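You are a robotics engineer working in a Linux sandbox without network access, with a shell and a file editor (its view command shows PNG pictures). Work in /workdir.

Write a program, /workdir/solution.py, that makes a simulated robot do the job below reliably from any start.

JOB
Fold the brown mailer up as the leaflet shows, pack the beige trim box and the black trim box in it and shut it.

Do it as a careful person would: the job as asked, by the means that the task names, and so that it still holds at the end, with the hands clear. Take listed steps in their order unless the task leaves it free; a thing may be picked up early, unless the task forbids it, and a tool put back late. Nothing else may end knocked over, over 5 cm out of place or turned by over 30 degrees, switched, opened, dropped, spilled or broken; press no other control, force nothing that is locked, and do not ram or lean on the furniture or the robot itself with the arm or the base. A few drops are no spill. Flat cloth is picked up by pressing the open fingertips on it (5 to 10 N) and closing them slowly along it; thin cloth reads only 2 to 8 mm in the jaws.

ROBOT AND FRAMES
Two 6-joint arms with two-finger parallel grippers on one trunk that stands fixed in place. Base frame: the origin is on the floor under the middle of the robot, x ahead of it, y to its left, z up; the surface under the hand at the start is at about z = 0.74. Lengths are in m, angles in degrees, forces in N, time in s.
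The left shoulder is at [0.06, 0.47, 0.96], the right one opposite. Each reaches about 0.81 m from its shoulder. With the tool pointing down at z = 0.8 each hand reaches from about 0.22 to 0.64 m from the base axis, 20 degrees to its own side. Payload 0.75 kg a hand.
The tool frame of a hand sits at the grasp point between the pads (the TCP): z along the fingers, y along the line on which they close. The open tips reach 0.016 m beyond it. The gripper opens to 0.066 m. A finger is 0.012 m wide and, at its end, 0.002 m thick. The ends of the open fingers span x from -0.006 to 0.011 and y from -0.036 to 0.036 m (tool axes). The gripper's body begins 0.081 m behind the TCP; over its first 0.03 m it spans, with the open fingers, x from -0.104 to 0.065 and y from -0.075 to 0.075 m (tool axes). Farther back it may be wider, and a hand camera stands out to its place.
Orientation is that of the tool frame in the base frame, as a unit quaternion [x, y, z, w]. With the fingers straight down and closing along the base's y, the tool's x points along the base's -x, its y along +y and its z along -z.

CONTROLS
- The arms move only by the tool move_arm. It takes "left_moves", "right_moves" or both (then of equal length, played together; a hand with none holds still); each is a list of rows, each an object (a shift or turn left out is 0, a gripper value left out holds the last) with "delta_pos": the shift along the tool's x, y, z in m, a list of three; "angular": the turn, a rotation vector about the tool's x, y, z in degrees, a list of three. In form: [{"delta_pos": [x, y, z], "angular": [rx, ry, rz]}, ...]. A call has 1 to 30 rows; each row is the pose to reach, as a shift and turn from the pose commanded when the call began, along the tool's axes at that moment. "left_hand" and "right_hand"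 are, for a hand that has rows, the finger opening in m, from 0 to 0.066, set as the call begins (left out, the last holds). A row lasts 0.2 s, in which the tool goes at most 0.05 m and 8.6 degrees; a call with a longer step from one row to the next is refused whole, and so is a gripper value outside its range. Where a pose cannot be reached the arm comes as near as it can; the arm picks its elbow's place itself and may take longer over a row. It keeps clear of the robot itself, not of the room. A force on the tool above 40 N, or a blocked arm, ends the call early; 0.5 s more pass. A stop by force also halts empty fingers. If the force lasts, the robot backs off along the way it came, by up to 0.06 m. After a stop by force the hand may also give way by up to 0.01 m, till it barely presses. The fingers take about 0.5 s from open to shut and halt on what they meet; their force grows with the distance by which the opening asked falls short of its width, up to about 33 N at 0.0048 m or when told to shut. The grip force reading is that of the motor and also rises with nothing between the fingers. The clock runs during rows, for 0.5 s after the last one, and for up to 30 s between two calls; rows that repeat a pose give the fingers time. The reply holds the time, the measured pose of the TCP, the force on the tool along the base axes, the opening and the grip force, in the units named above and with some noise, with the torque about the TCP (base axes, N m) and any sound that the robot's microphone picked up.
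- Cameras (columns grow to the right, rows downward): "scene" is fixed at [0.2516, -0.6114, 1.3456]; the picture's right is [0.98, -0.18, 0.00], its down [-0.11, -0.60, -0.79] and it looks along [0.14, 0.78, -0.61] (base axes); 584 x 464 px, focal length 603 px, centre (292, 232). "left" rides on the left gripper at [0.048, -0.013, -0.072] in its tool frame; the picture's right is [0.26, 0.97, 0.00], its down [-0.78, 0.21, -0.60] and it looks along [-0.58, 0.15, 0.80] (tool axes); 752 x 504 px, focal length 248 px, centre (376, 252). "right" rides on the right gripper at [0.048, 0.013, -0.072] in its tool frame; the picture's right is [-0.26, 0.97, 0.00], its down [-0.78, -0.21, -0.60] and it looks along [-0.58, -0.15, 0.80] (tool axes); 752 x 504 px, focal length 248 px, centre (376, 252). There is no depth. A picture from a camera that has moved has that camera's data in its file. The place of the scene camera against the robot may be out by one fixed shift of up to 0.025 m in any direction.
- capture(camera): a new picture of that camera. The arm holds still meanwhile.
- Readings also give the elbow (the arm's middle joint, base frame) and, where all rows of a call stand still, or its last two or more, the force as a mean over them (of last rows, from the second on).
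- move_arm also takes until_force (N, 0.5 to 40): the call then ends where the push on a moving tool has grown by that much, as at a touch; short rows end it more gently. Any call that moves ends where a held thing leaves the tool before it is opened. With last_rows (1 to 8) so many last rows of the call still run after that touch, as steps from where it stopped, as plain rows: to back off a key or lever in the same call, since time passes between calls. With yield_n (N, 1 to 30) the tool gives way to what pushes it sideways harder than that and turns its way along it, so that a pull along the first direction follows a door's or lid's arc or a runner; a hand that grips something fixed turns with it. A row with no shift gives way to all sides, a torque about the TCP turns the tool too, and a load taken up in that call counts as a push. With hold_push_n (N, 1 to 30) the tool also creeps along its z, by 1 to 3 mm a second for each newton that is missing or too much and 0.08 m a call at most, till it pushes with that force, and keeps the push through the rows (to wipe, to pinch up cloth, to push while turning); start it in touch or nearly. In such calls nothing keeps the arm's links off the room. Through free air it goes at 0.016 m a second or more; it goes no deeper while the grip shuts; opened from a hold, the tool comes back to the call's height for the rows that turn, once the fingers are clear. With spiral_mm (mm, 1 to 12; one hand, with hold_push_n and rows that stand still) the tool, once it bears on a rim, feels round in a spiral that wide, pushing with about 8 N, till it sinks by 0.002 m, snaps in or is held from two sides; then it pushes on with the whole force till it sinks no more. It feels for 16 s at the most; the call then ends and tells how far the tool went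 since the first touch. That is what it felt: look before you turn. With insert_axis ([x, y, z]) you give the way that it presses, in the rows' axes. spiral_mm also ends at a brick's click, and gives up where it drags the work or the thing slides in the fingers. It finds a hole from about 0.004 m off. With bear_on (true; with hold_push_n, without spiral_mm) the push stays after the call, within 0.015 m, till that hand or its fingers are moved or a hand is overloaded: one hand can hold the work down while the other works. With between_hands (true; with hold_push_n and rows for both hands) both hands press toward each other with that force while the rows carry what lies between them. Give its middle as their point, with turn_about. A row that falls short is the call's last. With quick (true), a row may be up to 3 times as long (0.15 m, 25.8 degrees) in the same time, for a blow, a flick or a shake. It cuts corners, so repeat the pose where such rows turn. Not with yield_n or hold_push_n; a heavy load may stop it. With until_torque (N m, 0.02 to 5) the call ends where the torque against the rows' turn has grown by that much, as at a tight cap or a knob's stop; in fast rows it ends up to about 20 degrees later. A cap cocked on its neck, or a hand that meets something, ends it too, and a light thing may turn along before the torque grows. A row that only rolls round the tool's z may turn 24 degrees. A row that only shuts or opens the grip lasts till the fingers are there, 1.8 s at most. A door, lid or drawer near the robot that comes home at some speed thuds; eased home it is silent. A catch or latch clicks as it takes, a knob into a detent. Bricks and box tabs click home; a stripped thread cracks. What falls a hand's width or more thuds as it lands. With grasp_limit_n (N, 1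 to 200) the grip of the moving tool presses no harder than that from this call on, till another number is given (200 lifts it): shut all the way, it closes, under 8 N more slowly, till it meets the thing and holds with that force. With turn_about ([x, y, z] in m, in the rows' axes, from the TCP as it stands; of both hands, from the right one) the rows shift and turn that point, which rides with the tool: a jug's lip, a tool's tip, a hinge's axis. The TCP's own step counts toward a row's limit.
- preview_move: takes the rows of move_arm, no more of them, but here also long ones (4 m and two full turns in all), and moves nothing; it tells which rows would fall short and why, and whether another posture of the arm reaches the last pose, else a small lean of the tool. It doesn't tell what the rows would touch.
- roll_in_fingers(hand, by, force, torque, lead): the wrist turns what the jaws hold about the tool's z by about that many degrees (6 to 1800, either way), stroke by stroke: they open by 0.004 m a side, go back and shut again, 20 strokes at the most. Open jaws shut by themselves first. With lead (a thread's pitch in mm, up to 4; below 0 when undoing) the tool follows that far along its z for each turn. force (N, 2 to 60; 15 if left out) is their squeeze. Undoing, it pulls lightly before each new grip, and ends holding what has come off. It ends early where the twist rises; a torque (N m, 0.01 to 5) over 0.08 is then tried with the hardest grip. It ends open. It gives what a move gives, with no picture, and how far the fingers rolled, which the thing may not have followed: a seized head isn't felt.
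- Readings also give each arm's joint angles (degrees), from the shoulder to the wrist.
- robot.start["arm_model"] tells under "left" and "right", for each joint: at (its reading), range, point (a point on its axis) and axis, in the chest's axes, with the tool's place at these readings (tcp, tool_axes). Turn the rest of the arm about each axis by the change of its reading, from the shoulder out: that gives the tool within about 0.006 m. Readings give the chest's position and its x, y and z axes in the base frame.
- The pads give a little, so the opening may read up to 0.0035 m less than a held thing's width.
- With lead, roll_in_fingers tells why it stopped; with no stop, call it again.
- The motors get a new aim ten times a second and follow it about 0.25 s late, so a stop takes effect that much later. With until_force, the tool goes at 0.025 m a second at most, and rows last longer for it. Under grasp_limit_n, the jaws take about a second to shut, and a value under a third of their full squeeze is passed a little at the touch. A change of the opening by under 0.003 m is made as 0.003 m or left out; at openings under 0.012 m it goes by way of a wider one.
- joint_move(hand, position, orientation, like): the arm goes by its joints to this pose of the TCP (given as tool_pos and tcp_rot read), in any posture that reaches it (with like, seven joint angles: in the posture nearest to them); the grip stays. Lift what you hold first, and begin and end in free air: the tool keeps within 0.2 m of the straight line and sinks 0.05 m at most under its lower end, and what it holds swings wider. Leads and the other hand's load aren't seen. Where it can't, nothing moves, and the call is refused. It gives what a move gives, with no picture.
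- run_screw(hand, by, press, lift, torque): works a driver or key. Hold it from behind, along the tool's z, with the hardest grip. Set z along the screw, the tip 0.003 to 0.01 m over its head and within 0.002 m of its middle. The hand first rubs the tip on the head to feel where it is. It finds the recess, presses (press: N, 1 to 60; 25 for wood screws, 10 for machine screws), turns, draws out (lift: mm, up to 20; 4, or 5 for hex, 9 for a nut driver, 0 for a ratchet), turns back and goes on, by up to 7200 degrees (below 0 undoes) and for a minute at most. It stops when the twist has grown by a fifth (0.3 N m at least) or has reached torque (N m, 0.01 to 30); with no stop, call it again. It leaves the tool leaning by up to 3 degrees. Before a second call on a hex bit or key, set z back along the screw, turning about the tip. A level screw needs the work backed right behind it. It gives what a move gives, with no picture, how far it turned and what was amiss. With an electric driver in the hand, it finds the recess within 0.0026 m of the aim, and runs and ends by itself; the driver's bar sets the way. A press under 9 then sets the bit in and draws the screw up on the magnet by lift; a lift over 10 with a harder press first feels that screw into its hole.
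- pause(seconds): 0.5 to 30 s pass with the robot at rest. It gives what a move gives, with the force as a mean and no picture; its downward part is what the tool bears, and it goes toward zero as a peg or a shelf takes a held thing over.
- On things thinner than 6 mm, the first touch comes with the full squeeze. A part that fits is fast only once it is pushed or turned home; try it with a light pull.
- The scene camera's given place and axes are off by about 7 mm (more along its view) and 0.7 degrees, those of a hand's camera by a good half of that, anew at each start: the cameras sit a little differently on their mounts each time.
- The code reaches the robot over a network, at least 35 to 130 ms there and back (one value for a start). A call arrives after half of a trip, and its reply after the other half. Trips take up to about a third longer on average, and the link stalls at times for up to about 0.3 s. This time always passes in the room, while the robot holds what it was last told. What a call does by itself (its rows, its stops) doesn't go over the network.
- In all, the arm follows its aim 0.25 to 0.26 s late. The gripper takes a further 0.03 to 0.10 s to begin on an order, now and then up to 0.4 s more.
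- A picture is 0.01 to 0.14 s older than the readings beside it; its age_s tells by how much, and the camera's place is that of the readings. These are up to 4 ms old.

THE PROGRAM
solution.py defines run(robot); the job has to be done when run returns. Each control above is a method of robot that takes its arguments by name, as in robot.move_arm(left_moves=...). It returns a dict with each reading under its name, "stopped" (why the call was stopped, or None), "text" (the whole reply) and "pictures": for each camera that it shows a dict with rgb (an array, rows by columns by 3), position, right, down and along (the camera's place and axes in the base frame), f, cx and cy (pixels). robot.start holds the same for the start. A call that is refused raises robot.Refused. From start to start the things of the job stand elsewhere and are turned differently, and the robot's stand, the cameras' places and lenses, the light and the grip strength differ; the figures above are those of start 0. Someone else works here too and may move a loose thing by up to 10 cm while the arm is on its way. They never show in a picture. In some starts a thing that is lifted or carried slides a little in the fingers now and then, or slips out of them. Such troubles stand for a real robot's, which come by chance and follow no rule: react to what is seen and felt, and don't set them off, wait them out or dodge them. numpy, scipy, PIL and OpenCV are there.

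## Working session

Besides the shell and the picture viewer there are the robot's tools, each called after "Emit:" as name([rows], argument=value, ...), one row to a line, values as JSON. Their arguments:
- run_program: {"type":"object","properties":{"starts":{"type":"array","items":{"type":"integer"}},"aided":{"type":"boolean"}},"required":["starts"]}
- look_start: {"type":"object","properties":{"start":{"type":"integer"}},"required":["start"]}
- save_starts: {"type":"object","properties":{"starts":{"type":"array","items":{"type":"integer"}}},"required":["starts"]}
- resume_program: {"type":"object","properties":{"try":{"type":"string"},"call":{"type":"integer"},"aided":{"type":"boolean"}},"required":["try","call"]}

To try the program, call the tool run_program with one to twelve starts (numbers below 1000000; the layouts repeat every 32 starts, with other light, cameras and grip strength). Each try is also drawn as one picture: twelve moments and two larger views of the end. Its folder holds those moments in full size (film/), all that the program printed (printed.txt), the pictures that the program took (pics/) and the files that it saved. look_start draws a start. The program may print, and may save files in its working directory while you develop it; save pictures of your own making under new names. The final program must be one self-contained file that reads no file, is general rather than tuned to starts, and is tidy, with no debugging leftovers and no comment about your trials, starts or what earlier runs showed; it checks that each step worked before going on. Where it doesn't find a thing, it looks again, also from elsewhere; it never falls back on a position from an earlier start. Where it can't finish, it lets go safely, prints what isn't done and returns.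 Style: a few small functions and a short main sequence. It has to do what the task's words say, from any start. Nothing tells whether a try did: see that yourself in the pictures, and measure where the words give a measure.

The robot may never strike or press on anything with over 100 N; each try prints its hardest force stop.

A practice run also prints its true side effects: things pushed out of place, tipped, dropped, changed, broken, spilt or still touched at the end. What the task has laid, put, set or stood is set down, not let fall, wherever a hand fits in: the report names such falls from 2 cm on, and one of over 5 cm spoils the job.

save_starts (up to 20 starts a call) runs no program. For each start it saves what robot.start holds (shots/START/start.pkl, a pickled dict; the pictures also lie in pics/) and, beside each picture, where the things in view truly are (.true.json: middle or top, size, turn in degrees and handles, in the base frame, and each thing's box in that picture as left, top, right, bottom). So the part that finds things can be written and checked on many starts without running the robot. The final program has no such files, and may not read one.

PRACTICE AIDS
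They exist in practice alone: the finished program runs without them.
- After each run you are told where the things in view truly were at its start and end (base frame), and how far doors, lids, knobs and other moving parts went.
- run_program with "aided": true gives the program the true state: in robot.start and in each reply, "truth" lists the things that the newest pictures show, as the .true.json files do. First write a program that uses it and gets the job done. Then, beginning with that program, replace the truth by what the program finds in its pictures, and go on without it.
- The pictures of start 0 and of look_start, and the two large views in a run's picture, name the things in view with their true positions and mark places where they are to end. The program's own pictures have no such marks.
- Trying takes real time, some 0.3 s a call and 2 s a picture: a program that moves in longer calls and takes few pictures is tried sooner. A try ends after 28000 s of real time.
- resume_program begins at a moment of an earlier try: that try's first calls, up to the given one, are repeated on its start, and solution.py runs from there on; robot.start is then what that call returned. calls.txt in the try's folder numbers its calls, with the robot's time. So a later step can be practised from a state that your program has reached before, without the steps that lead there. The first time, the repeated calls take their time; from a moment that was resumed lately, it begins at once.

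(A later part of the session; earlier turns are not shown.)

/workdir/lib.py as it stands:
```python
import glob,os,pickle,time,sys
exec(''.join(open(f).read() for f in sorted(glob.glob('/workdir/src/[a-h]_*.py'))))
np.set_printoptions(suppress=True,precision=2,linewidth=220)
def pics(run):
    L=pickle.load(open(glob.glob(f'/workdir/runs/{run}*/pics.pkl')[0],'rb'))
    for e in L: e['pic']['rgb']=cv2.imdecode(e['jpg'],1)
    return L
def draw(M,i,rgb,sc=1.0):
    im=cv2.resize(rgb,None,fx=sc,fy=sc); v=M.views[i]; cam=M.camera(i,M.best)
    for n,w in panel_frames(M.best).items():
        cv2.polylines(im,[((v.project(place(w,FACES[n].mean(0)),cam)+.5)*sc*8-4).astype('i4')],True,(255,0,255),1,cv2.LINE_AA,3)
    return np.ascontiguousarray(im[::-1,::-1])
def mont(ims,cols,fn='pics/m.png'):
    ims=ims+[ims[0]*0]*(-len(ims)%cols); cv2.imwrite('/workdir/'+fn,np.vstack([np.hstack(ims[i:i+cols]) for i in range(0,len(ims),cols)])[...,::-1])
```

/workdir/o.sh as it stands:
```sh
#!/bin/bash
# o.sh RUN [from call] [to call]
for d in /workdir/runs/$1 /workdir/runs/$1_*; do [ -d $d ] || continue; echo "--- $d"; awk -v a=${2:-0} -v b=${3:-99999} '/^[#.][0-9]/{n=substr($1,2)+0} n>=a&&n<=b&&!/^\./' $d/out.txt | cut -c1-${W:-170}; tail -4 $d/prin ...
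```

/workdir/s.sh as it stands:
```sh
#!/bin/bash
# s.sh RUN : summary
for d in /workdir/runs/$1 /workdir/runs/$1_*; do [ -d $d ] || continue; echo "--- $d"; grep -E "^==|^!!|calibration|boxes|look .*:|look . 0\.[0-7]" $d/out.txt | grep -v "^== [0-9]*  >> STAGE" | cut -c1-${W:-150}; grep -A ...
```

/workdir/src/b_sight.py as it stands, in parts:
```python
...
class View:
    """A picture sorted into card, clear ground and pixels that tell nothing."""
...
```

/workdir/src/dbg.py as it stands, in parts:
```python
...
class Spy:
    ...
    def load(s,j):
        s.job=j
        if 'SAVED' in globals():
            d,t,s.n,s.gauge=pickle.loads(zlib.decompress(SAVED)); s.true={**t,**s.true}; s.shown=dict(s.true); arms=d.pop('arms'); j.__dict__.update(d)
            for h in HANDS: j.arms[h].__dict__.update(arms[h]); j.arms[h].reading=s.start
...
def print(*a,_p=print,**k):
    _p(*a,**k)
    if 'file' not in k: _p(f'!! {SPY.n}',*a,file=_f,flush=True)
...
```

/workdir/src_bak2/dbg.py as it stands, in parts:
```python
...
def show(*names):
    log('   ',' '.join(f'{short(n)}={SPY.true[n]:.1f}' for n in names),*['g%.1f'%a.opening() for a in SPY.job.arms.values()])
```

Emit:
run_program(starts=[1,8,13,16,35,39,43,61], aided=true)

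```text
start 1: the program ran to its end; ended at 1454 s after 703 calls; force stops 0; side effects: none; picture: runs/115_start1/film.png
truly, at the start (base frame, m): brown mailer middle [0.408, 0.197, 0.741], turned -64.0 degrees; trim box middle [0.273, -0.027, 0.75], turned 86.0 degrees; brown mailer inside top [0.412, 0.199, 0.743], turned -64.0 degrees; trim box middle [0.45, -0.159, 0.75], turned 84.0 degrees; brown mailer left back ear middle [0.436, 0.331, 0.741], turned to 0.0 degrees (shut 90.0, open 0.0); brown mailer left lid wing middle [0.517, 0.361, 0.741], turned to 0.0 degrees (shut 90.0, open 0.0); brown mailer right front ear middle [0.379, 0.062, 0.741], turned to -0.0 degrees (shut 90.0, open 0.0); brown mailer left wall top middle [0.341, 0.336, 0.741], turned to 0.0 degrees (shut 90.0, open 0.0); brown mailer left outer wall middle [0.356, 0.305, 0.741], turned to -0.0 degrees (shut 90.0, open 0.0); brown mailer left inner wall middle [0.326, 0.367, 0.741], turned to 0.0 degrees (shut 90.0, open 0.0); brown mailer right inner wall middle [0.49, 0.026, 0.741], turned to 0.0 degrees (shut 90.0, open 0.0); brown mailer right wall top middle [0.475, 0.057, 0.741], turned to 0.0 degrees (shut 90.0, open 0.0); brown mailer back wall middle [0.485, 0.234, 0.741], turned to -0.0 degrees (shut 90.0, open 0.0); brown mailer right outer wall middle [0.46, 0.089, 0.741], turned to -0.0 degrees (shut 90.0, open 0.0); brown mailer lid middle [0.561, 0.27, 0.741], turned to -0.0 degrees (shut 90.0, open 0.0); brown mailer front wall middle [0.331, 0.16, 0.741], turned to 0.0 degrees (shut 90.0, open 0.0)
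truly, at the end (base frame, m): brown mailer right wall top middle [0.368, 0.048, 0.805], turned to 87.2 degrees (shut 90.0, open 0.0); brown mailer left wall top middle [0.369, 0.218, 0.805], turned to 80.9 degrees (shut 90.0, open 0.0); brown mailer right outer wall middle [0.368, 0.044, 0.773], turned to 89.6 degrees (shut 90.0, open 0.0); brown mailer left outer wall middle [0.369, 0.221, 0.773], turned to 89.6 degrees (shut 90.0, open 0.0); brown mailer right inner wall middle [0.368, 0.051, 0.774], turned to 92.1 degrees (shut 90.0, open 0.0); brown mailer right lid wing middle [0.369, 0.06, 0.779], turned to 100.2 degrees (shut 90.0, open 0.0); brown mailer left inner wall middle [0.369, 0.214, 0.775], turned to 98.4 degrees (shut 90.0, open 0.0); brown mailer left lid wing middle [0.37, 0.206, 0.779], turned to 98.9 degrees (shut 90.0, open 0.0); brown mailer lid middle [0.368, 0.133, 0.802], turned to 91.3 degrees (shut 90.0, open 0.0); brown mailer front wall middle [0.314, 0.133, 0.773], turned to 89.3 degrees (shut 90.0, open 0.0); brown mailer tuck flap middle [0.317, 0.133, 0.772], turned to 88.3 degrees (shut 90.0, open 0.0); brown mailer back wall middle [0.421, 0.132, 0.773], turned to 91.1 degrees (shut 90.0, open 0.0); leather swatch middle [0.273, 0.64, 0.758], turned -90.0 degrees; leather swatch middle [0.351, 0.64, 0.758], turned -90.0 degrees; swatch rest middle [0.39, 0.64, 0.748], turned -90.0 degrees; leather swatch middle [0.429, 0.64, 0.758], turned -90.0 degrees
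truly, parts that move: brown mailer left back ear turns from 90 (shut) to 0 (open) degrees: 0 at the start, -26.7 to 166.1 on the way, 89.5 at the end; brown mailer left lid wing turns from 90 (shut) to 0 (open) degrees: 0 at the start, 0 to 172 on the way, 98.9 at the end; brown mailer right front ear turns from 90 (shut) to 0 (open) degrees: -0 at the start, -13 to 164.4 on the way, 89.5 at the end; brown mailer left wall top turns from 90 (shut) to 0 (open) degrees: 0 at the start, -0.3 to 98.9 on the way, 80.9 at the end; brown mailer left outer wall turns from 90 (shut) to 0 (open) degrees: -0 at the start, -0.1 to 90.6 on the way, 89.6 at the end; brown mailer left inner wall turns from 90 (shut) to 0 (open) degrees: 0 at the start, 0 to 109.6 on the way, 98.4 at the end; brown mailer right inner wall turns from 90 (shut) to 0 (open) degrees: 0 at the start, 0 to 109.2 on the way, 92.1 at the end; brown mailer right wall top turns from 90 (shut) to 0 (open) degrees: 0 at the start, -0.3 to 94.5 on the way, 87.2 at the end
done

start 8: the program ran to its end; ended at 1606 s after 798 calls; force stops 0; side effects: none; picture: runs/115_start8/film.png
truly, at the start (base frame, m): brown mailer middle [0.422, 0.2, 0.741], turned -85.0 degrees; trim box middle [0.629, -0.15, 0.75], turned -124.0 degrees; brown mailer inside top [0.426, 0.2, 0.743], turned -85.0 degrees; trim box middle [0.507, -0.065, 0.75], turned 72.0 degrees; brown mailer left outer wall middle [0.412, 0.32, 0.741], turned to -0.0 degrees (shut 90.0, open 0.0); brown mailer left wall top middle [0.41, 0.354, 0.741], turned to 0.0 degrees (shut 90.0, open 0.0); brown mailer left back ear middle [0.497, 0.315, 0.741], turned to 0.0 degrees (shut 90.0, open 0.0); brown mailer left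 inner wall middle [0.407, 0.388, 0.741], turned to 0.0 degrees (shut 90.0, open 0.0); brown mailer left front ear middle [0.329, 0.302, 0.741], turned to -0.0 degrees (shut 90.0, open 0.0); brown mailer back wall middle [0.507, 0.207, 0.741], turned to -0.0 degrees (shut 90.0, open 0.0); brown mailer front wall middle [0.337, 0.193, 0.741], turned to 0.0 degrees (shut 90.0, open 0.0); brown mailer left lid wing middle [0.583, 0.314, 0.741], turned to 0.0 degrees (shut 90.0, open 0.0); brown mailer lid middle [0.591, 0.214, 0.741], turned to -0.0 degrees (shut 90.0, open 0.0); brown mailer right back ear middle [0.515, 0.098, 0.741], turned to 0.0 degrees (shut 90.0, open 0.0); brown mailer right outer wall middle [0.432, 0.08, 0.741], turned to -0.0 degrees (shut 90.0, open 0.0); medium strap bundle middle [0.69, -0.54, 0.978], turned -2.0 degrees
truly, at the end (base frame, m): brown mailer right wall top middle [0.368, 0.002, 0.805], turned to 89.5 degrees (shut 90.0, open 0.0); brown mailer left wall top middle [0.383, 0.172, 0.805], turned to 81.3 degrees (shut 90.0, open 0.0); brown mailer right outer wall middle [0.368, -0.001, 0.773], turned to 89.6 degrees (shut 90.0, open 0.0); brown mailer left outer wall middle [0.383, 0.175, 0.773], turned to 89.6 degrees (shut 90.0, open 0.0); brown mailer right lid wing middle [0.37, 0.013, 0.779], turned to 97.5 degrees (shut 90.0, open 0.0); brown mailer right inner wall middle [0.368, 0.006, 0.774], turned to 89.8 degrees (shut 90.0, open 0.0); brown mailer left inner wall middle [0.382, 0.168, 0.775], turned to 98.0 degrees (shut 90.0, open 0.0); brown mailer left lid wing middle [0.383, 0.161, 0.779], turned to 96.8 degrees (shut 90.0, open 0.0); brown mailer lid middle [0.376, 0.087, 0.802], turned to 91.3 degrees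 (shut 90.0, open 0.0); brown mailer front wall middle [0.321, 0.092, 0.773], turned to 89.3 degrees (shut 90.0, open 0.0); brown mailer tuck flap middle [0.324, 0.092, 0.772], turned to 88.3 degrees (shut 90.0, open 0.0); brown mailer back wall middle [0.429, 0.082, 0.773], turned to 91.1 degrees (shut 90.0, open 0.0); leather swatch middle [0.323, 0.59, 0.758], turned -90.0 degrees; leather swatch middle [0.401, 0.59, 0.758], turned -90.0 degrees; swatch rest middle [0.44, 0.59, 0.748], turned -90.0 degrees; leather swatch middle [0.479, 0.59, 0.758], turned -90.0 degrees
truly, parts that move: brown mailer left outer wall turns from 90 (shut) to 0 (open) degrees: -0 at the start, -0.1 to 90.6 on the way, 89.6 at the end; brown mailer left wall top turns from 90 (shut) to 0 (open) degrees: 0 at the start, -0.3 to 99.1 on the way, 81.3 at the end; brown mailer left back ear turns from 90 (shut) to 0 (open) degrees: 0 at the start, -25.1 to 168.8 on the way, 89.5 at the end; brown mailer left inner wall turns from 90 (shut) to 0 (open) degrees: 0 at the start, 0 to 107.7 on the way, 98 at the end; brown mailer left front ear turns from 90 (shut) to 0 (open) degrees: -0 at the start, -20.2 to 164.1 on the way, 89.5 at the end; brown mailer back wall turns from 90 (shut) to 0 (open) degrees: -0 at the start, -0 to 146.8 on the way, 91.1 at the end; brown mailer front wall turns from 90 (shut) to 0 (open) degrees: 0 at the start, 0 to 143.3 on the way, 89.3 at the end; brown mailer left lid wing turns from 90 (shut) to 0 (open) degrees: 0 at the start, 0 to 172 on the way, 96.8 at the end
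drag: the right hand is held up
done

start 13: the program ran to its end; ended at 1576 s after 750 calls; force stops 0; side effects: none; picture: runs/115_start13/film.png
truly, at the start (base frame, m): brown mailer middle [0.311, 0.225, 0.741], turned -110.0 degrees; trim box middle [0.379, -0.127, 0.75], turned -168.0 degrees; brown mailer inside top [0.315, 0.224, 0.743], turned -110.0 degrees; trim box middle [0.517, -0.083, 0.75], turned 145.0 degrees; brown mailer right back ear middle [0.353, 0.094, 0.741], turned to 0.0 degrees (shut 90.0, open 0.0); brown mailer right inner wall middle [0.247, 0.047, 0.741], turned to 0.0 degrees (shut 90.0, open 0.0); brown mailer right lid wing middle [0.436, 0.073, 0.741], turned to 0.0 degrees (shut 90.0, open 0.0); brown mailer right wall top middle [0.258, 0.08, 0.741], turned to 0.0 degrees (shut 90.0, open 0.0); brown mailer right outer wall middle [0.27, 0.112, 0.741], turned to -0.0 degrees (shut 90.0, open 0.0); brown mailer left back ear middle [0.427, 0.299, 0.741], turned to 0.0 degrees (shut 90.0, open 0.0); brown mailer left outer wall middle [0.352, 0.338, 0.741], turned to -0.0 degrees (shut 90.0, open 0.0); brown mailer left wall top middle [0.364, 0.371, 0.741], turned to 0.0 degrees (shut 90.0, open 0.0); brown mailer left inner wall middle [0.375, 0.403, 0.741], turned to 0.0 degrees (shut 90.0, open 0.0); brown mailer left lid wing middle [0.505, 0.262, 0.741], turned to 0.0 degrees (shut 90.0, open 0.0); brown mailer back wall middle [0.392, 0.196, 0.741], turned to -0.0 degrees (shut 90.0, open 0.0); brown mailer lid middle [0.47, 0.168, 0.741], turned to -0.0 degrees (shut 90.0, open 0.0)
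truly, at the end (base frame, m): brown mailer left wall top middle [0.381, 0.22, 0.805], turned to 80.9 degrees (shut 90.0, open 0.0); brown mailer right wall top middle [0.374, 0.05, 0.805], turned to 80.6 degrees (shut 90.0, open 0.0); brown mailer left outer wall middle [0.381, 0.223, 0.773], turned to 89.6 degrees (shut 90.0, open 0.0); brown mailer right outer wall middle [0.374, 0.047, 0.773], turned to 89.6 degrees (shut 90.0, open 0.0); brown mailer left inner wall middle [0.381, 0.216, 0.775], turned to 98.4 degrees (shut 90.0, open 0.0); brown mailer left lid wing middle [0.382, 0.208, 0.779], turned to 98.6 degrees (shut 90.0, open 0.0); brown mailer right inner wall middle [0.374, 0.054, 0.775], turned to 98.6 degrees (shut 90.0, open 0.0); brown mailer right lid wing middle [0.376, 0.061, 0.779], turned to 98.2 degrees (shut 90.0, open 0.0); brown mailer lid middle [0.378, 0.135, 0.802], turned to 91.4 degrees (shut 90.0, open 0.0); brown mailer front wall middle [0.323, 0.137, 0.773], turned to 89.3 degrees (shut 90.0, open 0.0); brown mailer tuck flap middle [0.326, 0.137, 0.772], turned to 88.2 degrees (shut 90.0, open 0.0); brown mailer back wall middle [0.431, 0.133, 0.773], turned to 91.0 degrees (shut 90.0, open 0.0); leather swatch middle [0.301, 0.64, 0.758], turned -90.0 degrees; leather swatch middle [0.379, 0.64, 0.758], turned -90.0 degrees; leather swatch middle [0.223, 0.64, 0.758], turned -90.0 degrees; swatch rest middle [0.34, 0.64, 0.748], turned -90.0 degrees
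truly, parts that move: brown mailer right back ear turns from 90 (shut) to 0 (open) degrees: 0 at the start, -26.3 to 158.9 on the way, 89.5 at the end; brown mailer right inner wall turns from 90 (shut) to 0 (open) degrees: 0 at the start, 0 to 110.8 on the way, 98.6 at the end; brown mailer right lid wing turns from 90 (shut) to 0 (open) degrees: 0 at the start, 0 to 170.9 on the way, 98.2 at the end; brown mailer right wall top turns from 90 (shut) to 0 (open) degrees: 0 at the start, -0.3 to 97.6 on the way, 80.6 at the end; brown mailer right outer wall turns from 90 (shut) to 0 (open) degrees: -0 at the start, -0.1 to 90.6 on the way, 89.6 at the end; brown mailer left back ear turns from 90 (shut) to 0 (open) degrees: 0 at the start, -26.9 to 168.5 on the way, 89.5 at the end; brown mailer left outer wall turns from 90 (shut) to 0 (open) degrees: -0 at the start, -0 to 90.6 on the way, 89.6 at the end; brown mailer left wall top turns from 90 (shut) to 0 (open) degrees: 0 at the start, -0.1 to 99 on the way, 80.9 at the end
set_aside: the box is not in the jaws
done

start 16: the program ran to its end; ended at 1608 s after 794 calls; force stops 0; side effects: none; picture: runs/115_start16/film.png
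truly, at the start (base frame, m): brown mailer middle [0.264, 0.039, 0.741], turned -70.0 degrees; trim box middle [0.491, -0.092, 0.75], turned 123.0 degrees; brown mailer inside top [0.268, 0.04, 0.743], turned -70.0 degrees; trim box middle [0.456, -0.331, 0.75], turned 160.0 degrees; brown mailer back wall middle [0.344, 0.068, 0.741], turned to -0.0 degrees (shut 90.0, open 0.0); brown mailer lid middle [0.423, 0.097, 0.741], turned to -0.0 degrees (shut 90.0, open 0.0); brown mailer left back ear middle [0.306, 0.17, 0.741], turned to 0.0 degrees (shut 90.0, open 0.0); brown mailer right back ear middle [0.38, -0.034, 0.741], turned to 0.0 degrees (shut 90.0, open 0.0); brown mailer right inner wall middle [0.329, -0.139, 0.741], turned to 0.0 degrees (shut 90.0, open 0.0); brown mailer left lid wing middle [0.389, 0.191, 0.741], turned to 0.0 degrees (shut 90.0, open 0.0); brown mailer right lid wing middle [0.458, 0.003, 0.741], turned to 0.0 degrees (shut 90.0, open 0.0); brown mailer left outer wall middle [0.223, 0.152, 0.741], turned to -0.0 degrees (shut 90.0, open 0.0); brown mailer right wall top middle [0.317, -0.106, 0.741], turned to 0.0 degrees (shut 90.0, open 0.0); brown mailer right outer wall middle [0.305, -0.074, 0.741], turned to -0.0 degrees (shut 90.0, open 0.0); brown mailer tuck flap middle [0.499, 0.124, 0.741], turned to -0.0 degrees (shut 90.0, open 0.0); brown mailer front wall middle [0.184, 0.01, 0.741], turned to 0.0 degrees (shut 90.0, open 0.0)
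truly, at the end (base frame, m): brown mailer middle [0.323, 0.073, 0.741], turned -89.0 degrees; trim box middle [0.283, -0.383, 0.75], turned -91.0 degrees; brown mailer inside top [0.327, 0.073, 0.743], turned -89.0 degrees; trim box middle [0.456, -0.331, 0.75], turned 160.0 degrees; brown mailer left lid wing middle [0.378, 0.174, 0.857], turned to 1.1 degrees (shut 90.0, open 0.0); brown mailer right lid wing middle [0.381, -0.027, 0.857], turned to 0.0 degrees (shut 90.0, open 0.0); brown mailer right wall top middle [0.324, -0.012, 0.805], turned to 83.8 degrees (shut 90.0, open 0.0); brown mailer left inner wall middle [0.32, 0.261, 0.751], turned to 15.1 degrees (shut 90.0, open 0.0); brown mailer left front ear middle [0.291, 0.155, 0.772], turned to 96.4 degrees (shut 90.0, open 0.0); brown mailer tuck flap middle [0.381, 0.074, 0.937], turned to 0.4 degrees (shut 90.0, open 0.0); brown mailer right outer wall middle [0.324, -0.016, 0.773], turned to 89.6 degrees (shut 90.0, open 0.0); brown mailer left wall top middle [0.321, 0.228, 0.742], turned to 0.7 degrees (shut 90.0, open 0.0); brown mailer right inner wall middle [0.324, -0.009, 0.774], turned to 95.5 degrees (shut 90.0, open 0.0); brown mailer left back ear middle [0.352, 0.156, 0.772], turned to 94.5 degrees (shut 90.0, open 0.0); brown mailer left outer wall middle [0.321, 0.193, 0.742], turned to 0.3 degrees (shut 90.0, open 0.0); leather swatch middle [0.223, 0.44, 0.758], turned -90.0 degrees
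truly, parts that move: brown mailer back wall turns from 90 (shut) to 0 (open) degrees: -0 at the start, -0 to 145.9 on the way, 88.7 at the end; brown mailer lid turns from 90 (shut) to 0 (open) degrees: -0 at the start, -5 to 11.2 on the way, -0.2 at the end; brown mailer left back ear turns from 90 (shut) to 0 (open) degrees: 0 at the start, -22.8 to 163.7 on the way, 94.5 at the end; brown mailer right back ear turns from 90 (shut) to 0 (open) degrees: 0 at the start, -22 to 164.7 on the way, 89.5 at the end; brown mailer right inner wall turns from 90 (shut) to 0 (open) degrees: 0 at the start, 0 to 108.6 on the way, 95.5 at the end; brown mailer left lid wing turns from 90 (shut) to 0 (open) degrees: 0 at the start, 0 to 1.2 on the way, 1.1 at the end; brown mailer right lid wing turns from 90 (shut) to 0 (open) degrees: 0 at the start, 0 to 0 on the way, 0 at the end; brown mailer left outer wall turns from 90 (shut) to 0 (open) degrees: -0 at the start, -0 to 0.5 on the way, 0.3 at the end
STOPPED Stuck("the mailer's right outer would not fold")

start 35: the program ran to its end; ended at 1866 s after 904 calls; force stops 3, the hardest at 45 N; side effects: ml beige was dropped, not set down; picture: runs/115_start35/film.png
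truly, at the start (base frame, m): brown mailer middle [0.311, 0.169, 0.741], turned -79.0 degrees; trim box middle [0.324, -0.138, 0.75], turned 88.0 degrees; brown mailer inside top [0.315, 0.17, 0.743], turned -79.0 degrees; trim box middle [0.571, -0.009, 0.75], turned 165.0 degrees; brown mailer right inner wall middle [0.346, -0.016, 0.741], turned to 0.0 degrees (shut 90.0, open 0.0); brown mailer right wall top middle [0.34, 0.017, 0.741], turned to 0.0 degrees (shut 90.0, open 0.0); brown mailer right outer wall middle [0.333, 0.052, 0.741], turned to -0.0 degrees (shut 90.0, open 0.0); brown mailer right front ear middle [0.249, 0.047, 0.741], turned to -0.0 degrees (shut 90.0, open 0.0); brown mailer right back ear middle [0.414, 0.078, 0.741], turned to 0.0 degrees (shut 90.0, open 0.0); brown mailer left back ear middle [0.373, 0.292, 0.741], turned to 0.0 degrees (shut 90.0, open 0.0); brown mailer back wall middle [0.395, 0.185, 0.741], turned to -0.0 degrees (shut 90.0, open 0.0); brown mailer left outer wall middle [0.289, 0.287, 0.741], turned to -0.0 degrees (shut 90.0, open 0.0); brown mailer left wall top middle [0.282, 0.322, 0.741], turned to 0.0 degrees (shut 90.0, open 0.0); brown mailer left lid wing middle [0.459, 0.3, 0.741], turned to 0.0 degrees (shut 90.0, open 0.0); brown mailer right lid wing middle [0.496, 0.103, 0.741], turned to 0.0 degrees (shut 90.0, open 0.0); brown mailer lid middle [0.477, 0.201, 0.741], turned to -0.0 degrees (shut 90.0, open 0.0)
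truly, at the end (base frame, m): brown mailer middle [0.334, 0.089, 0.741], turned -87.0 degrees; trim box middle [0.389, -0.019, 0.753], turned 180.0 degrees; brown mailer inside top [0.338, 0.089, 0.743], turned -87.0 degrees; trim box middle [0.586, -0.024, 0.75], turned 163.0 degrees; brown mailer left lid wing middle [0.408, 0.194, 0.854], turned to 1.0 degrees (shut 90.0, open 0.0); brown mailer right inner wall middle [0.344, -0.081, 0.77], turned to 64.9 degrees (shut 90.0, open 0.0); brown mailer right lid wing middle [0.42, -0.006, 0.854], turned to 0.0 degrees (shut 90.0, open 0.0); brown mailer left inner wall middle [0.324, 0.277, 0.751], turned to 15.4 degrees (shut 90.0, open 0.0); brown mailer right front ear middle [0.305, 0.002, 0.774], turned to 87.9 degrees (shut 90.0, open 0.0); brown mailer left front ear middle [0.296, 0.17, 0.774], turned to 96.2 degrees (shut 90.0, open 0.0); brown mailer left wall top middle [0.325, 0.244, 0.742], turned to 0.6 degrees (shut 90.0, open 0.0); brown mailer right wall top middle [0.343, -0.065, 0.742], turned to 0.4 degrees (shut 90.0, open 0.0); brown mailer left back ear middle [0.367, 0.173, 0.776], turned to 97.0 degrees (shut 90.0, open 0.0); brown mailer left outer wall middle [0.327, 0.209, 0.742], turned to 0.5 degrees (shut 90.0, open 0.0); brown mailer right back ear middle [0.376, 0.007, 0.776], turned to 91.9 degrees (shut 90.0, open 0.0); brown mailer right outer wall middle [0.341, -0.031, 0.742], turned to 0.0 degrees (shut 90.0, open 0.0)
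truly, parts that move: brown mailer right inner wall turns from 90 (shut) to 0 (open) degrees: 0 at the start, 0 to 124.1 on the way, 64.9 at the end; brown mailer right wall top turns from 90 (shut) to 0 (open) degrees: 0 at the start, -1.4 to 6.6 on the way, 0.4 at the end; brown mailer right outer wall turns from 90 (shut) to 0 (open) degrees: -0 at the start, -0.1 to 2.1 on the way, 0 at the end; brown mailer right front ear turns from 90 (shut) to 0 (open) degrees: -0 at the start, -13.8 to 164.9 on the way, 87.9 at the end; brown mailer right back ear turns from 90 (shut) to 0 (open) degrees: 0 at the start, -23.4 to 159 on the way, 91.9 at the end; brown mailer left back ear turns from 90 (shut) to 0 (open) degrees: 0 at the start, -24.2 to 168.4 on the way, 97 at the end; brown mailer back wall turns from 90 (shut) to 0 (open) degrees: -0 at the start, -0 to 146.4 on the way, 77.2 at the end; brown mailer left outer wall turns from 90 (shut) to 0 (open) degrees: -0 at the start, -0.1 to 0.8 on the way, 0.5 at the end
set_aside: the box has moved
set_aside: the box has moved
set_aside: the box has moved
set_aside: the box has moved
set_aside: the box has moved
set_aside: the box has moved
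set_aside: the box has moved
set_aside: the box has moved
set_aside: the box has moved
set_aside: the box has moved
prick_up: the right hand is held up
fold_two_ears: a pose was out of reach
fold_two_ears: a pose was out of reach
fold_two_ears: a pose was out of reach
fold_two_ears: a pose was out of reach
fold_side: stopped in row 2 (right hand): the force on the tool passed its limit at 44 N (the readings are from after the stop); the commanded pose is now the measured one
fold_side: stopped in row 2 (right hand): the force on the tool passed its limit at 45 N (the readings are from after the stop); the commanded pose is now the measured one
fold_side: stopped in row 2 (right hand): the force on the tool passed its limit at 40 N (the readings are from after the stop); the commanded pose is now the measured one
STOPPED Stuck("the mailer's right outer and right tabs would not fold")

start 39: the program ran to its end; ended at 950 s after 482 calls; force stops 0; side effects: none; picture: runs/115_start39/film.png
truly, at the start (base frame, m): brown mailer middle [0.318, 0.105, 0.741], turned -125.0 degrees; trim box middle [0.284, -0.199, 0.75], turned -11.0 degrees; brown mailer inside top [0.321, 0.103, 0.743], turned -125.0 degrees; trim box middle [0.384, -0.236, 0.75], turned 145.0 degrees; brown mailer back wall middle [0.388, 0.055, 0.741], turned to -0.0 degrees (shut 90.0, open 0.0); brown mailer front wall middle [0.249, 0.154, 0.741], turned to 0.0 degrees (shut 90.0, open 0.0); brown mailer left outer wall middle [0.388, 0.203, 0.741], turned to -0.0 degrees (shut 90.0, open 0.0); brown mailer left back ear middle [0.45, 0.145, 0.741], turned to 0.0 degrees (shut 90.0, open 0.0); brown mailer left front ear middle [0.313, 0.242, 0.741], turned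 to -0.0 degrees (shut 90.0, open 0.0); brown mailer right outer wall middle [0.248, 0.007, 0.741], turned to -0.0 degrees (shut 90.0, open 0.0); brown mailer left wall top middle [0.408, 0.231, 0.741], turned to 0.0 degrees (shut 90.0, open 0.0); brown mailer right back ear middle [0.323, -0.032, 0.741], turned to 0.0 degrees (shut 90.0, open 0.0); brown mailer right front ear middle [0.186, 0.065, 0.741], turned to -0.0 degrees (shut 90.0, open 0.0); brown mailer lid middle [0.456, 0.007, 0.741], turned to -0.0 degrees (shut 90.0, open 0.0); brown mailer right wall top middle [0.228, -0.021, 0.741], turned to 0.0 degrees (shut 90.0, open 0.0); brown mailer left inner wall middle [0.428, 0.259, 0.741], turned to 0.0 degrees (shut 90.0, open 0.0)
truly, at the end (base frame, m): brown mailer middle [0.359, 0.062, 0.742], turned -95.0 degrees; trim box middle [0.286, -0.282, 0.75], turned 91.0 degrees; brown mailer inside top [0.363, 0.061, 0.743], turned -95.0 degrees; trim box middle [0.357, -0.28, 0.75], turned 91.0 degrees; brown mailer left front ear middle [0.31, 0.175, 0.771], turned to -2.6 degrees (shut 90.0, open 0.0); brown mailer right front ear middle [0.291, -0.041, 0.771], turned to -0.8 degrees (shut 90.0, open 0.0); brown mailer right inner wall middle [0.341, -0.125, 0.75], turned to 15.7 degrees (shut 90.0, open 0.0); brown mailer left inner wall middle [0.376, 0.249, 0.751], turned to 15.8 degrees (shut 90.0, open 0.0); brown mailer right wall top middle [0.344, -0.092, 0.742], turned to 0.4 degrees (shut 90.0, open 0.0); brown mailer left wall top middle [0.373, 0.216, 0.742], turned to 0.9 degrees (shut 90.0, open 0.0); brown mailer right outer wall middle [0.348, -0.058, 0.742], turned to -0.0 degrees (shut 90.0, open 0.0); brown mailer left outer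 wall middle [0.37, 0.181, 0.742], turned to 0.0 degrees (shut 90.0, open 0.0); brown mailer right back ear middle [0.427, -0.054, 0.759], turned to 0.0 degrees (shut 90.0, open 0.0); brown mailer right lid wing middle [0.496, -0.051, 0.81], turned to 0.0 degrees (shut 90.0, open 0.0); brown mailer left back ear middle [0.441, 0.162, 0.766], turned to 21.3 degrees (shut 90.0, open 0.0); brown mailer front wall middle [0.301, 0.067, 0.772], turned to 83.6 degrees (shut 90.0, open 0.0)
truly, parts that move: brown mailer back wall turns from 90 (shut) to 0 (open) degrees: -0 at the start, -0 to 86.8 on the way, 36.7 at the end; brown mailer front wall turns from 90 (shut) to 0 (open) degrees: 0 at the start, 0 to 141.6 on the way, 83.6 at the end; brown mailer left outer wall turns from 90 (shut) to 0 (open) degrees: -0 at the start, -0.1 to 0.1 on the way, 0 at the end; brown mailer left back ear turns from 90 (shut) to 0 (open) degrees: 0 at the start, 0 to 46.5 on the way, 21.3 at the end; brown mailer left front ear turns from 90 (shut) to 0 (open) degrees: -0 at the start, -16.1 to 46 on the way, -2.6 at the end; brown mailer right outer wall turns from 90 (shut) to 0 (open) degrees: -0 at the start, -0.1 to 2.4 on the way, -0 at the end; brown mailer left wall top turns from 90 (shut) to 0 (open) degrees: 0 at the start, -0.2 to 1 on the way, 0.9 at the end; brown mailer right back ear turns from 90 (shut) to 0 (open) degrees: 0 at the start, 0 to 0 on the way, 0 at the end
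set_aside: the right hand cannot reach
set_aside: the right hand cannot reach
set_aside: the right hand cannot reach
set_aside: the right hand cannot reach
fold_back: a pose was out of reach
fold_back: a pose was out of reach
fold_back: a pose was out of reach
fold_back: a pose was out of reach
fold_back: a pose was out of reach
STOPPED Stuck("the mailer's back would not fold")

start 43: the program ran to its end; ended at 560 s after 253 calls; force stops 0; side effects: none; picture: runs/115_start43/film.png
truly, at the start (base frame, m): brown mailer middle [0.296, 0.089, 0.741], turned -114.0 degrees; trim box middle [0.347, -0.278, 0.75], turned -159.0 degrees; brown mailer inside top [0.3, 0.088, 0.743], turned -114.0 degrees; trim box middle [0.345, -0.18, 0.75], turned 18.0 degrees; brown mailer left outer wall middle [0.344, 0.199, 0.741], turned to -0.0 degrees (shut 90.0, open 0.0); brown mailer back wall middle [0.374, 0.055, 0.741], turned to -0.0 degrees (shut 90.0, open 0.0); brown mailer left back ear middle [0.417, 0.155, 0.741], turned to 0.0 degrees (shut 90.0, open 0.0); brown mailer left wall top middle [0.358, 0.231, 0.741], turned to 0.0 degrees (shut 90.0, open 0.0); brown mailer front wall middle [0.218, 0.123, 0.741], turned to 0.0 degrees (shut 90.0, open 0.0); brown mailer left front ear middle [0.263, 0.223, 0.741], turned to -0.0 degrees (shut 90.0, open 0.0); brown mailer left inner wall middle [0.372, 0.262, 0.741], turned to 0.0 degrees (shut 90.0, open 0.0); brown mailer lid middle [0.451, 0.021, 0.741], turned to -0.0 degrees (shut 90.0, open 0.0); brown mailer left lid wing middle [0.492, 0.113, 0.741], turned to 0.0 degrees (shut 90.0, open 0.0); brown mailer right back ear middle [0.329, -0.044, 0.741], turned to 0.0 degrees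 (shut 90.0, open 0.0); brown mailer right outer wall middle [0.248, -0.021, 0.741], turned to -0.0 degrees (shut 90.0, open 0.0); brown mailer right wall top middle [0.234, -0.053, 0.741], turned to 0.0 degrees (shut 90.0, open 0.0)
truly, at the end (base frame, m): brown mailer middle [0.296, 0.089, 0.741], turned -114.0 degrees; trim box middle [0.347, -0.278, 0.75], turned -159.0 degrees; brown mailer inside top [0.3, 0.088, 0.743], turned -114.0 degrees; trim box middle [0.345, -0.18, 0.75], turned 18.0 degrees; brown mailer left front ear middle [0.263, 0.223, 0.741], turned to -0.0 degrees (shut 90.0, open 0.0); brown mailer left outer wall middle [0.344, 0.199, 0.741], turned to -0.0 degrees (shut 90.0, open 0.0); brown mailer left wall top middle [0.358, 0.231, 0.741], turned to 0.0 degrees (shut 90.0, open 0.0); brown mailer front wall middle [0.218, 0.123, 0.741], turned to 0.0 degrees (shut 90.0, open 0.0); brown mailer left inner wall middle [0.372, 0.262, 0.741], turned to 0.0 degrees (shut 90.0, open 0.0); brown mailer right inner wall middle [0.22, -0.084, 0.741], turned to 0.0 degrees (shut 90.0, open 0.0); brown mailer right wall top middle [0.234, -0.053, 0.741], turned to 0.0 degrees (shut 90.0, open 0.0); brown mailer left back ear middle [0.417, 0.155, 0.741], turned to 0.0 degrees (shut 90.0, open 0.0); brown mailer right back ear middle [0.329, -0.044, 0.741], turned to 0.0 degrees (shut 90.0, open 0.0); brown mailer right outer wall middle [0.248, -0.021, 0.741], turned to -0.0 degrees (shut 90.0, open 0.0); brown mailer back wall middle [0.374, 0.055, 0.741], turned to -0.0 degrees (shut 90.0, open 0.0); brown mailer right lid wing middle [0.411, -0.071, 0.741], turned to 0.0 degrees (shut 90.0, open 0.0)
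truly, parts that move: brown mailer left outer wall turns from 90 (shut) to 0 (open) degrees: -0 at the start, -0 to -0 on the way, -0 at the end; brown mailer back wall turns from 90 (shut) to 0 (open) degrees: -0 at the start, -0 to -0 on the way, -0 at the end; brown mailer left back ear turns from 90 (shut) to 0 (open) degrees: 0 at the start, 0 to 0 on the way, 0 at the end; brown mailer left wall top turns from 90 (shut) to 0 (open) degrees: 0 at the start, 0 to 0 on the way, 0 at the end; brown mailer front wall turns from 90 (shut) to 0 (open) degrees: 0 at the start, 0 to 0 on the way, 0 at the end; brown mailer left front ear turns from 90 (shut) to 0 (open) degrees: -0 at the start, -0 to -0 on the way, -0 at the end; brown mailer left inner wall turns from 90 (shut) to 0 (open) degrees: 0 at the start, 0 to 0 on the way, 0 at the end; brown mailer lid turns from 90 (shut) to 0 (open) degrees: -0 at the start, -0 to -0 on the way, -0 at the end
STOPPED Stuck('the flat mailer was not found')

start 61: the program ran to its end; ended at 1519 s after 743 calls; force stops 0; side effects: none; picture: runs/115_start61/film.png
truly, at the start (base frame, m): brown mailer middle [0.276, 0.192, 0.741], turned -100.0 degrees; trim box middle [0.524, 0.013, 0.75], turned 52.0 degrees; brown mailer inside top [0.28, 0.191, 0.743], turned -100.0 degrees; trim box middle [0.479, -0.135, 0.75], turned 50.0 degrees; brown mailer right inner wall middle [0.243, 0.006, 0.741], turned to 0.0 degrees (shut 90.0, open 0.0); brown mailer right back ear middle [0.34, 0.07, 0.741], turned to 0.0 degrees (shut 90.0, open 0.0); brown mailer right wall top middle [0.249, 0.04, 0.741], turned to 0.0 degrees (shut 90.0, open 0.0); brown mailer right lid wing middle [0.426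, 0.064, 0.741], turned to 0.0 degrees (shut 90.0, open 0.0); brown mailer right outer wall middle [0.255, 0.074, 0.741], turned to -0.0 degrees (shut 90.0, open 0.0); brown mailer left back ear middle [0.377, 0.285, 0.741], turned to 0.0 degrees (shut 90.0, open 0.0); brown mailer left lid wing middle [0.46, 0.261, 0.741], turned to 0.0 degrees (shut 90.0, open 0.0); brown mailer left outer wall middle [0.296, 0.31, 0.741], turned to -0.0 degrees (shut 90.0, open 0.0); brown mailer left wall top middle [0.302, 0.345, 0.741], turned to 0.0 degrees (shut 90.0, open 0.0); brown mailer back wall middle [0.36, 0.177, 0.741], turned to -0.0 degrees (shut 90.0, open 0.0); brown mailer left inner wall middle [0.308, 0.378, 0.741], turned to 0.0 degrees (shut 90.0, open 0.0); brown mailer lid middle [0.443, 0.163, 0.741], turned to -0.0 degrees (shut 90.0, open 0.0)
truly, at the end (base frame, m): brown mailer right wall top middle [0.366, 0.05, 0.805], turned to 82.0 degrees (shut 90.0, open 0.0); brown mailer left wall top middle [0.369, 0.22, 0.805], turned to 80.9 degrees (shut 90.0, open 0.0); brown mailer right outer wall middle [0.366, 0.047, 0.773], turned to 89.6 degrees (shut 90.0, open 0.0); brown mailer left outer wall middle [0.369, 0.224, 0.773], turned to 89.6 degrees (shut 90.0, open 0.0); brown mailer right inner wall middle [0.366, 0.054, 0.774], turned to 97.3 degrees (shut 90.0, open 0.0); brown mailer right lid wing middle [0.368, 0.061, 0.779], turned to 97.7 degrees (shut 90.0, open 0.0); brown mailer left inner wall middle [0.369, 0.217, 0.775], turned to 98.4 degrees (shut 90.0, open 0.0); brown mailer left lid wing middle [0.37, 0.21, 0.779], turned to 96.0 degrees (shut 90.0, open 0.0); brown mailer lid middle [0.368, 0.135, 0.802], turned to 91.3 degrees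 (shut 90.0, open 0.0); brown mailer front wall middle [0.313, 0.136, 0.773], turned to 89.3 degrees (shut 90.0, open 0.0); brown mailer tuck flap middle [0.316, 0.136, 0.772], turned to 88.3 degrees (shut 90.0, open 0.0); brown mailer back wall middle [0.421, 0.134, 0.773], turned to 91.1 degrees (shut 90.0, open 0.0); leather swatch middle [0.301, 0.64, 0.758], turned -90.0 degrees; leather swatch middle [0.223, 0.64, 0.758], turned -90.0 degrees; swatch rest middle [0.34, 0.64, 0.748], turned -90.0 degrees; medium strap bundle middle [0.59, -0.38, 0.978], turned 2.0 degrees
truly, parts that move: brown mailer right inner wall turns from 90 (shut) to 0 (open) degrees: 0 at the start, 0 to 108.2 on the way, 97.3 at the end; brown mailer right back ear turns from 90 (shut) to 0 (open) degrees: 0 at the start, -27.8 to 163.7 on the way, 90 at the end; brown mailer right wall top turns from 90 (shut) to 0 (open) degrees: 0 at the start, -0.3 to 97.7 on the way, 82 at the end; brown mailer right lid wing turns from 90 (shut) to 0 (open) degrees: 0 at the start, 0 to 172 on the way, 97.7 at the end; brown mailer right outer wall turns from 90 (shut) to 0 (open) degrees: -0 at the start, -0.1 to 91 on the way, 89.6 at the end; brown mailer left back ear turns from 90 (shut) to 0 (open) degrees: 0 at the start, -27.9 to 168 on the way, 89.5 at the end; brown mailer left lid wing turns from 90 (shut) to 0 (open) degrees: 0 at the start, 0 to 172 on the way, 96 at the end; brown mailer left outer wall turns from 90 (shut) to 0 (open) degrees: -0 at the start, -0.1 to 90.7 on the way, 89.6 at the end
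done
```

```bash
cd /workdir; ./s.sh 115_start16 | tail -14; grep -E "^#(4[6-9][0-9]|5[0-4][0-9]) (lock|relax|jaws|pause|roll)" runs/115_start16/out.txt | cut -c1-170 | head -24; ./s.sh 115_start43
```

```text
== 524 back=88 bearR=90 innerR=99 topR=80 outerR=90 front=89 fearR=90 >> fold_side right
#532 look 1 0.88 0s (338 60 -89) err (0 0 0) fearR:95/90 outerR:68/90 topR:3/80 innerR:10/99
#591 look 2 0.79 4s (336 63 -89) err (0 1 0) fearR:95/90 outerR:66/90 topR:-1/82 innerR:10/97
== 591 x=332 y=64 >> fold_side right
#599 look 1 0.86 0s (336 62 -89) err (-1 1 0) fearR:95/90 outerR:69/90 topR:-0/82 innerR:10/97
#658 look 2 0.79 5s (334 65 -89) err (1 1 0) outerR:66/90 topR:-0/83 innerR:10/96
== 658 x=329 innerR=96 topR=83 >> fold_side right
#668 look 1 0.87 0s (332 64 -89) err (-2 0 -1) outerR:70/90 topR:1/83 innerR:10/96
#727 look 2 0.79 4s (330 69 -89) err (0 1 0) outerR:68/90 topR:0/84 innerR:4/95
== 727 x=326 y=70 >> fold_side right
#735 look 1 0.87 0s (328 68 -89) err (-2 -1 0) outerR:72/90 topR:1/84 innerR:4/95
#794 look 2 0.79 4s (327 72 -90) err (0 1 0) outerR:70/90 topR:-1/84 innerR:2/96
!! 794 STOPPED Stuck("the mailer's right outer would not fold")
== 794 x=323 y=73 >> end
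#461 jaws<pinch r (30 -54 45) e(-2 1 1) F(4 -2 2) g2.5 back=67 front=90
#468 relax<let_go r (31 -57 43) e(0 -1 -1) F(-1 2 -4) g2.5 
#469 jaws<let_go r (30 -57 45) e(-1 0 1) F(-3 2 -3) g30.5 front=83
#481 jaws<pinch l (-30 -54 44) e(2 1 0) F(-5 -2 1) g2.5 back=83 front=89
#490 roll_side<fold_side r (99 -6 75) e(0 -1 -1) F(-3 5 -5) g22.0 
#491 roll_side<fold_side r (92 -5 76) e(1 0 0) F(6 -4 4) g22.0 outerR=87
#492 roll_side<fold_side r (87 -6 77) e(0 -1 1) F(5 -3 5) g22.0 topR=4 outerR=91
#493 roll_side<fold_side r (83 -5 77) e(0 0 2) F(10 -5 5) g21.9 innerR=25 topR=10 fearR=100
#494 roll_side<fold_side r (78 -6 75) e(-1 -1 2) F(10 -4 7) g25.1 innerR=31 topR=28 fearR=107
#495 roll_side<fold_side r (74 -5 70) e(-1 0 2) F(8 -3 10) g33.1 innerR=36 topR=49
#496 roll_side<fold_side r (90 -4 45) e(1 1 1) F(3 -1 -5) g44.0 innerR=23 topR=29 fearR=98
#497 roll_side<fold_side r (89 -3 43) e(-1 2 5) F(3 1 -2) g44.4 innerR=28 topR=37
#498 roll_side<fold_side r (89 -2 37) e(0 3 5) F(2 1 -2) g39.5 innerR=38 topR=62
#499 roll_side<fold_side r (87 -2 39) e(-3 3 7) F(-1 2 0) g31.8 stopped in row 2 (right hand): the held thing left the tool; the commanded pose is now the measured one y=
#502 roll_side<fold_side l (-34 -57 40) e(-1 0 -3) F(2 2 19) g2.2 innerR=35 topR=87 front=89
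#502 roll_side<fold_side r (87 -3 36) e(-2 2 4) F(-1 4 -3) g31.5 
#503 roll_side<fold_side r (87 -3 36) e(-2 2 4) F(3 0 1) g31.7 innerR=37 topR=89
#504 roll_side<fold_side r (87 -5 31) e(-2 0 2) F(6 -2 3) g31.1 bearR=89 innerR=54 topR=92 outerR=89 fearR=92
#505 roll_side<fold_side r (86 -6 22) e(-3 -1 2) F(7 -4 4) g36.3 innerR=58 fearR=90
#506 lock_side<fold_side r (86 -4 21) e(-4 -1 0) F(-11 3 -4) g24.6 back=85 innerR=68 topR=94
#507 lock_side<fold_side r (86 -4 24) e(-4 -1 3) F(-11 3 -6) g8.3 innerR=108 topR=72
#509 lock_side<fold_side r (84 -4 24) e(-5 -1 2) F(-12 4 -3) g8.9 
#511 lock_side<fold_side r (85 -5 17) e(-5 -2 1) F(-2 1 20) g9.3 heard: click, click back=87 innerR=100 topR=80
#512 relax<lock_side r (81 -8 19) e(0 -3 1) F(8 -3 -2) g9.1 tilt=2
--- /workdir/runs/115_start43
== 0 x=296 y=89 yaw=-114 >> STAGE come to the table
!! 253 STOPPED Stuck('the flat mailer was not found')
== 253  >> end
```

```bash
cd /workdir; ./s.sh 115_start39 | head -34; grep -E "out of reach" runs/115_start39/out.txt | head -1 | cut -c1-420;  grep -E "out of reach" runs/115_start35/out.txt | head -1 | cut -c1-420; grep -E "boxes|plan" runs/115_start35/out.txt | head -4
```

```text
--- /workdir/runs/115_start39
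== 0 x=318 y=105 yaw=-125 >> STAGE come to the table
calibration True [12, 12] gauge (5.0 -2.1 -1.3) (1.0 -0.1 0.2 -1.5 -2.7 0.6) (-1.4 0.4 0.0 1.0 1.2 1.3)
#93 boxes edge -335.0 (382 -238 52) (284 -201 77) true (284 -199 750 -11 0) (384 -236 750 145 0)
== 93  >> set_aside  
#113 boxes edge -335.0 (382 -238 52) (684 184 117) (286 -282 0) true (286 -282 750 91 0) (384 -236 750 145 0)
== 113  >> set_aside  
#134 boxes edge -335.0 (356 -284 4) (679 184 121) (286 -284 -1) true (286 -282 750 91 0) (357 -280 750 91 0)
== 134  >> set_aside  
!! 134 set_aside: the right hand cannot reach
#146 boxes edge -335.0 (356 -286 4) (685 184 115) (286 -283 0) true (286 -282 750 91 0) (357 -280 750 91 0)
== 146  >> set_aside  
!! 146 set_aside: the right hand cannot reach
#158 boxes edge -335.0 (356 -285 4) (676 180 119) (286 -283 -2) true (286 -282 750 91 0) (357 -280 750 91 0)
== 158  >> set_aside  
!! 158 set_aside: the right hand cannot reach
#170 boxes edge -335.0 (356 -284 1) (684 184 115) (286 -285 0) true (286 -282 750 91 0) (357 -280 750 91 0)
== 170  >> set_aside  
!! 170 set_aside: the right hand cannot reach
#182 boxes edge -335.0 (356 -284 2) (286 -282 0) true (286 -282 750 91 0) (357 -280 750 91 0)
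== 187  >> drag 
== 205 x=331 y=66 yaw=-98 >> drag 
== 222 x=338 y=62 yaw=-95 >> prick_up 1 217.5 0
== 236 innerR=16 >> prick_up -1 217.5 0
== 250 innerL=16 >> lift_back 
== 250  >> prick_up -1 133.5 81
== 283 x=343 y=56 back=40 bearL=22 >> lift_front 
== 283  >> prick_up -1 133.5 -81
== 316 x=354 y=44 front=15 fearL=22 >> drag 
== 334 x=348 y=64 yaw=-90 back=37 >> lift_front 
== 353 x=357 y=61 yaw=-95 front=32 >> fold_front 
== 371 front=84 fearL=-3 >> fold_back 
!! 380 fold_back: a pose was out of reach
== 393  >> fold_back 
#378 fold_back<attempt l (-80 229 85) e(-50 257 -57) F(-3 -15 4) left hand out of reach, approached as far as the arm can: row 6 (row 6: joint 2 at its end (1 is at the shoulder); short by 0.008 m and 0.0 degrees) 
#484 reach<fold_ear l (-121 -83 33) e(2 -1 0) F(1 -3 4) left hand out of reach, approached as far as the arm can: row 1 (row 1: the arm would meet the robot's body; short by 0.005 m and 1.0 degrees)  | trunk:-2
#92 boxes edge -278.0 (666 -208 15) (572 -6 80) (327 -137 173) (414 -40 110) true (324 -138 750 88 0) (571 -9 750 165 0)
#92 plan 25 (327 -137 173) 13 0
#107 boxes edge -278.0 (664 -212 24) (572 -6 78) (421 -40 104) true (324 -138 750 88 0) (571 -9 750 165 0)
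#107 plan 25 (421 -40 284) 13 0
```

```bash
cd /workdir; W=170 ./o.sh 115_start35 84 125 | head -22; python3 - <<'E'
from lib import *
print([ (j['range']) for j in pickle.load(open(glob.glob('shots/*/start.pkl')[0],'rb'))['arm_model']['left']['joints']])
ims=[]
def add(r,ns):
    for e in pics(r):
        if e['n'] in ns: ims.append(cv2.resize(np.ascontiguousarray(e['pic']['rgb'][::-1,::-1]),None,fx=.6,fy=.6,interpolation=cv2.INTER_AREA)); print(r,e['n'],e['who'],e['h'])
add('115_start35',range(84,96)); add('115_start39',range(107,114)); add('115_start16',range(520,525)); add('115_start43',range(0,10))
mont(ims,3)
E
```

```text
--- /workdir/runs/115_start35
calibration True [12, 10] gauge (-0.8 0.3 0.1) (-0.8 -0.1 0.0 1.7 0.8 -1.3) (-0.1 -0.2 0.2 0.8 -0.8 2.3)
== 86  >> STAGE make room
#92 boxes edge -278.0 (666 -208 15) (572 -6 80) (327 -137 173) (414 -40 110) true (324 -138 750 88 0) (571 -9 750 165 0)
== 92  >> set_aside  
#92 plan 25 (327 -137 173) 13 0
!! 95 set_aside: the box has moved
#97 back_out<withdraw r (281 -37 173) e(0 0 4) F(0 0 -5) 
#98 back_out<withdraw r (281 -37 174) e(-1 1 5) F(0 1 -4) 
#107 boxes edge -278.0 (664 -212 24) (572 -6 78) (421 -40 104) true (324 -138 750 88 0) (571 -9 750 165 0)
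== 107  >> set_aside  
#107 plan 25 (421 -40 284) 13 0
!! 111 set_aside: the box has moved
#113 back_out<withdraw r (228 46 168) e(0 1 1) F(0 1 -4) 
#114 back_out<withdraw r (228 46 168) e(0 1 1) F(-2 1 -3) 
#124 boxes edge -278.0 (664 -208 24) (570 -7 77) (326 -136 177) (418 -42 101) true (324 -138 750 88 0) (571 -9 750 165 0)
== 124  >> set_aside  
#124 plan 25 (326 -136 177) 13 0
fold_side: stopped in row 2 (right hand): the force on the tool passed its limit at 44 N (the readings are from after the stop); the commanded pose is now the measured one
fold_side: stopped in row 2 (right hand): the force on the tool passed its limit at 45 N (the readings are from after the stop); the commanded pose is now the measured one
fold_side: stopped in row 2 (right hand): the force on the tool passed its limit at 40 N (the readings are from after the stop); the commanded pose is now the measured one
STOPPED Stuck("the mailer's right outer and right tabs would not fold")Traceback (most recent call last):
  File "<stdin>", line 2, in <module>
KeyError: 'joints'
```

View /workdir/pics/m.png

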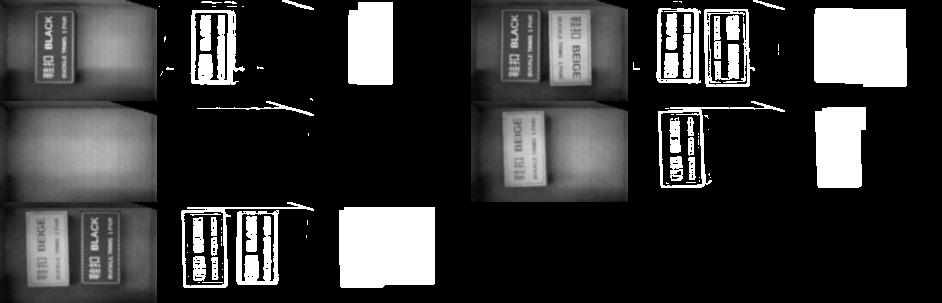

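```bash
cd /workdir; cat > show.py <<'E'
# show.py run:from-to ... : pictures (upside up) with their classes
from lib import *
ims=[]; sc=float(os.environ.get('SC',.45))
for a in sys.argv[1:]:
    r,ns=a.split(':'); ns=[int(x) for x in ns.split('-')]
    for e in pics(r):
        if ns[0]<=e['n']<=ns[-1]:
            v=View(e['pic'],e['camera']); c=np.dstack([v.card*255,v.table*200+v.clear*55,v.dark*255]).astype('u1')
            for im in (e['pic']['rgb'],c)[:int(os.environ.get('CL',2))]: ims.append(cv2.resize(np.ascontiguousarray(im[::-1,::-1]),None,fx=sc,fy=sc,interpolation=cv2.INTER_AREA))
            print(r,e['n'],e['who'],e['h'])
mont(ims,int(os.environ.get('COLS',4)))
E
python3 - <<'E'
import pickle,glob
m=pickle.load(open(glob.glob('/workdir/shots/*/start.pkl')[0],'rb'))['arm_model']['left']
print({k:(v['range'] if isinstance(v,dict) and 'range' in v else [x.get('range') for x in v] if isinstance(v,list) and isinstance(v[0],dict) else '') for k,v in m.items()})
E
python3 show.py 115_start35:87-95 115_start39:113 115_start16:520-524 115_start43:0-9
```

```text
{'at': '', 'range': '', 'point': '', 'axis': '', 'slides': '', 'tcp': '', 'tool_axes': ''}
115_start35 89 views<survey right
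115_start35 92 views<survey right
115_start35 95 views<spot_box right
115_start39 113 views<survey right
115_start16 523 views<look left
115_start16 524 views<look right
115_start43 8 views<find_blank left
115_start43 9 views<find_blank right
```

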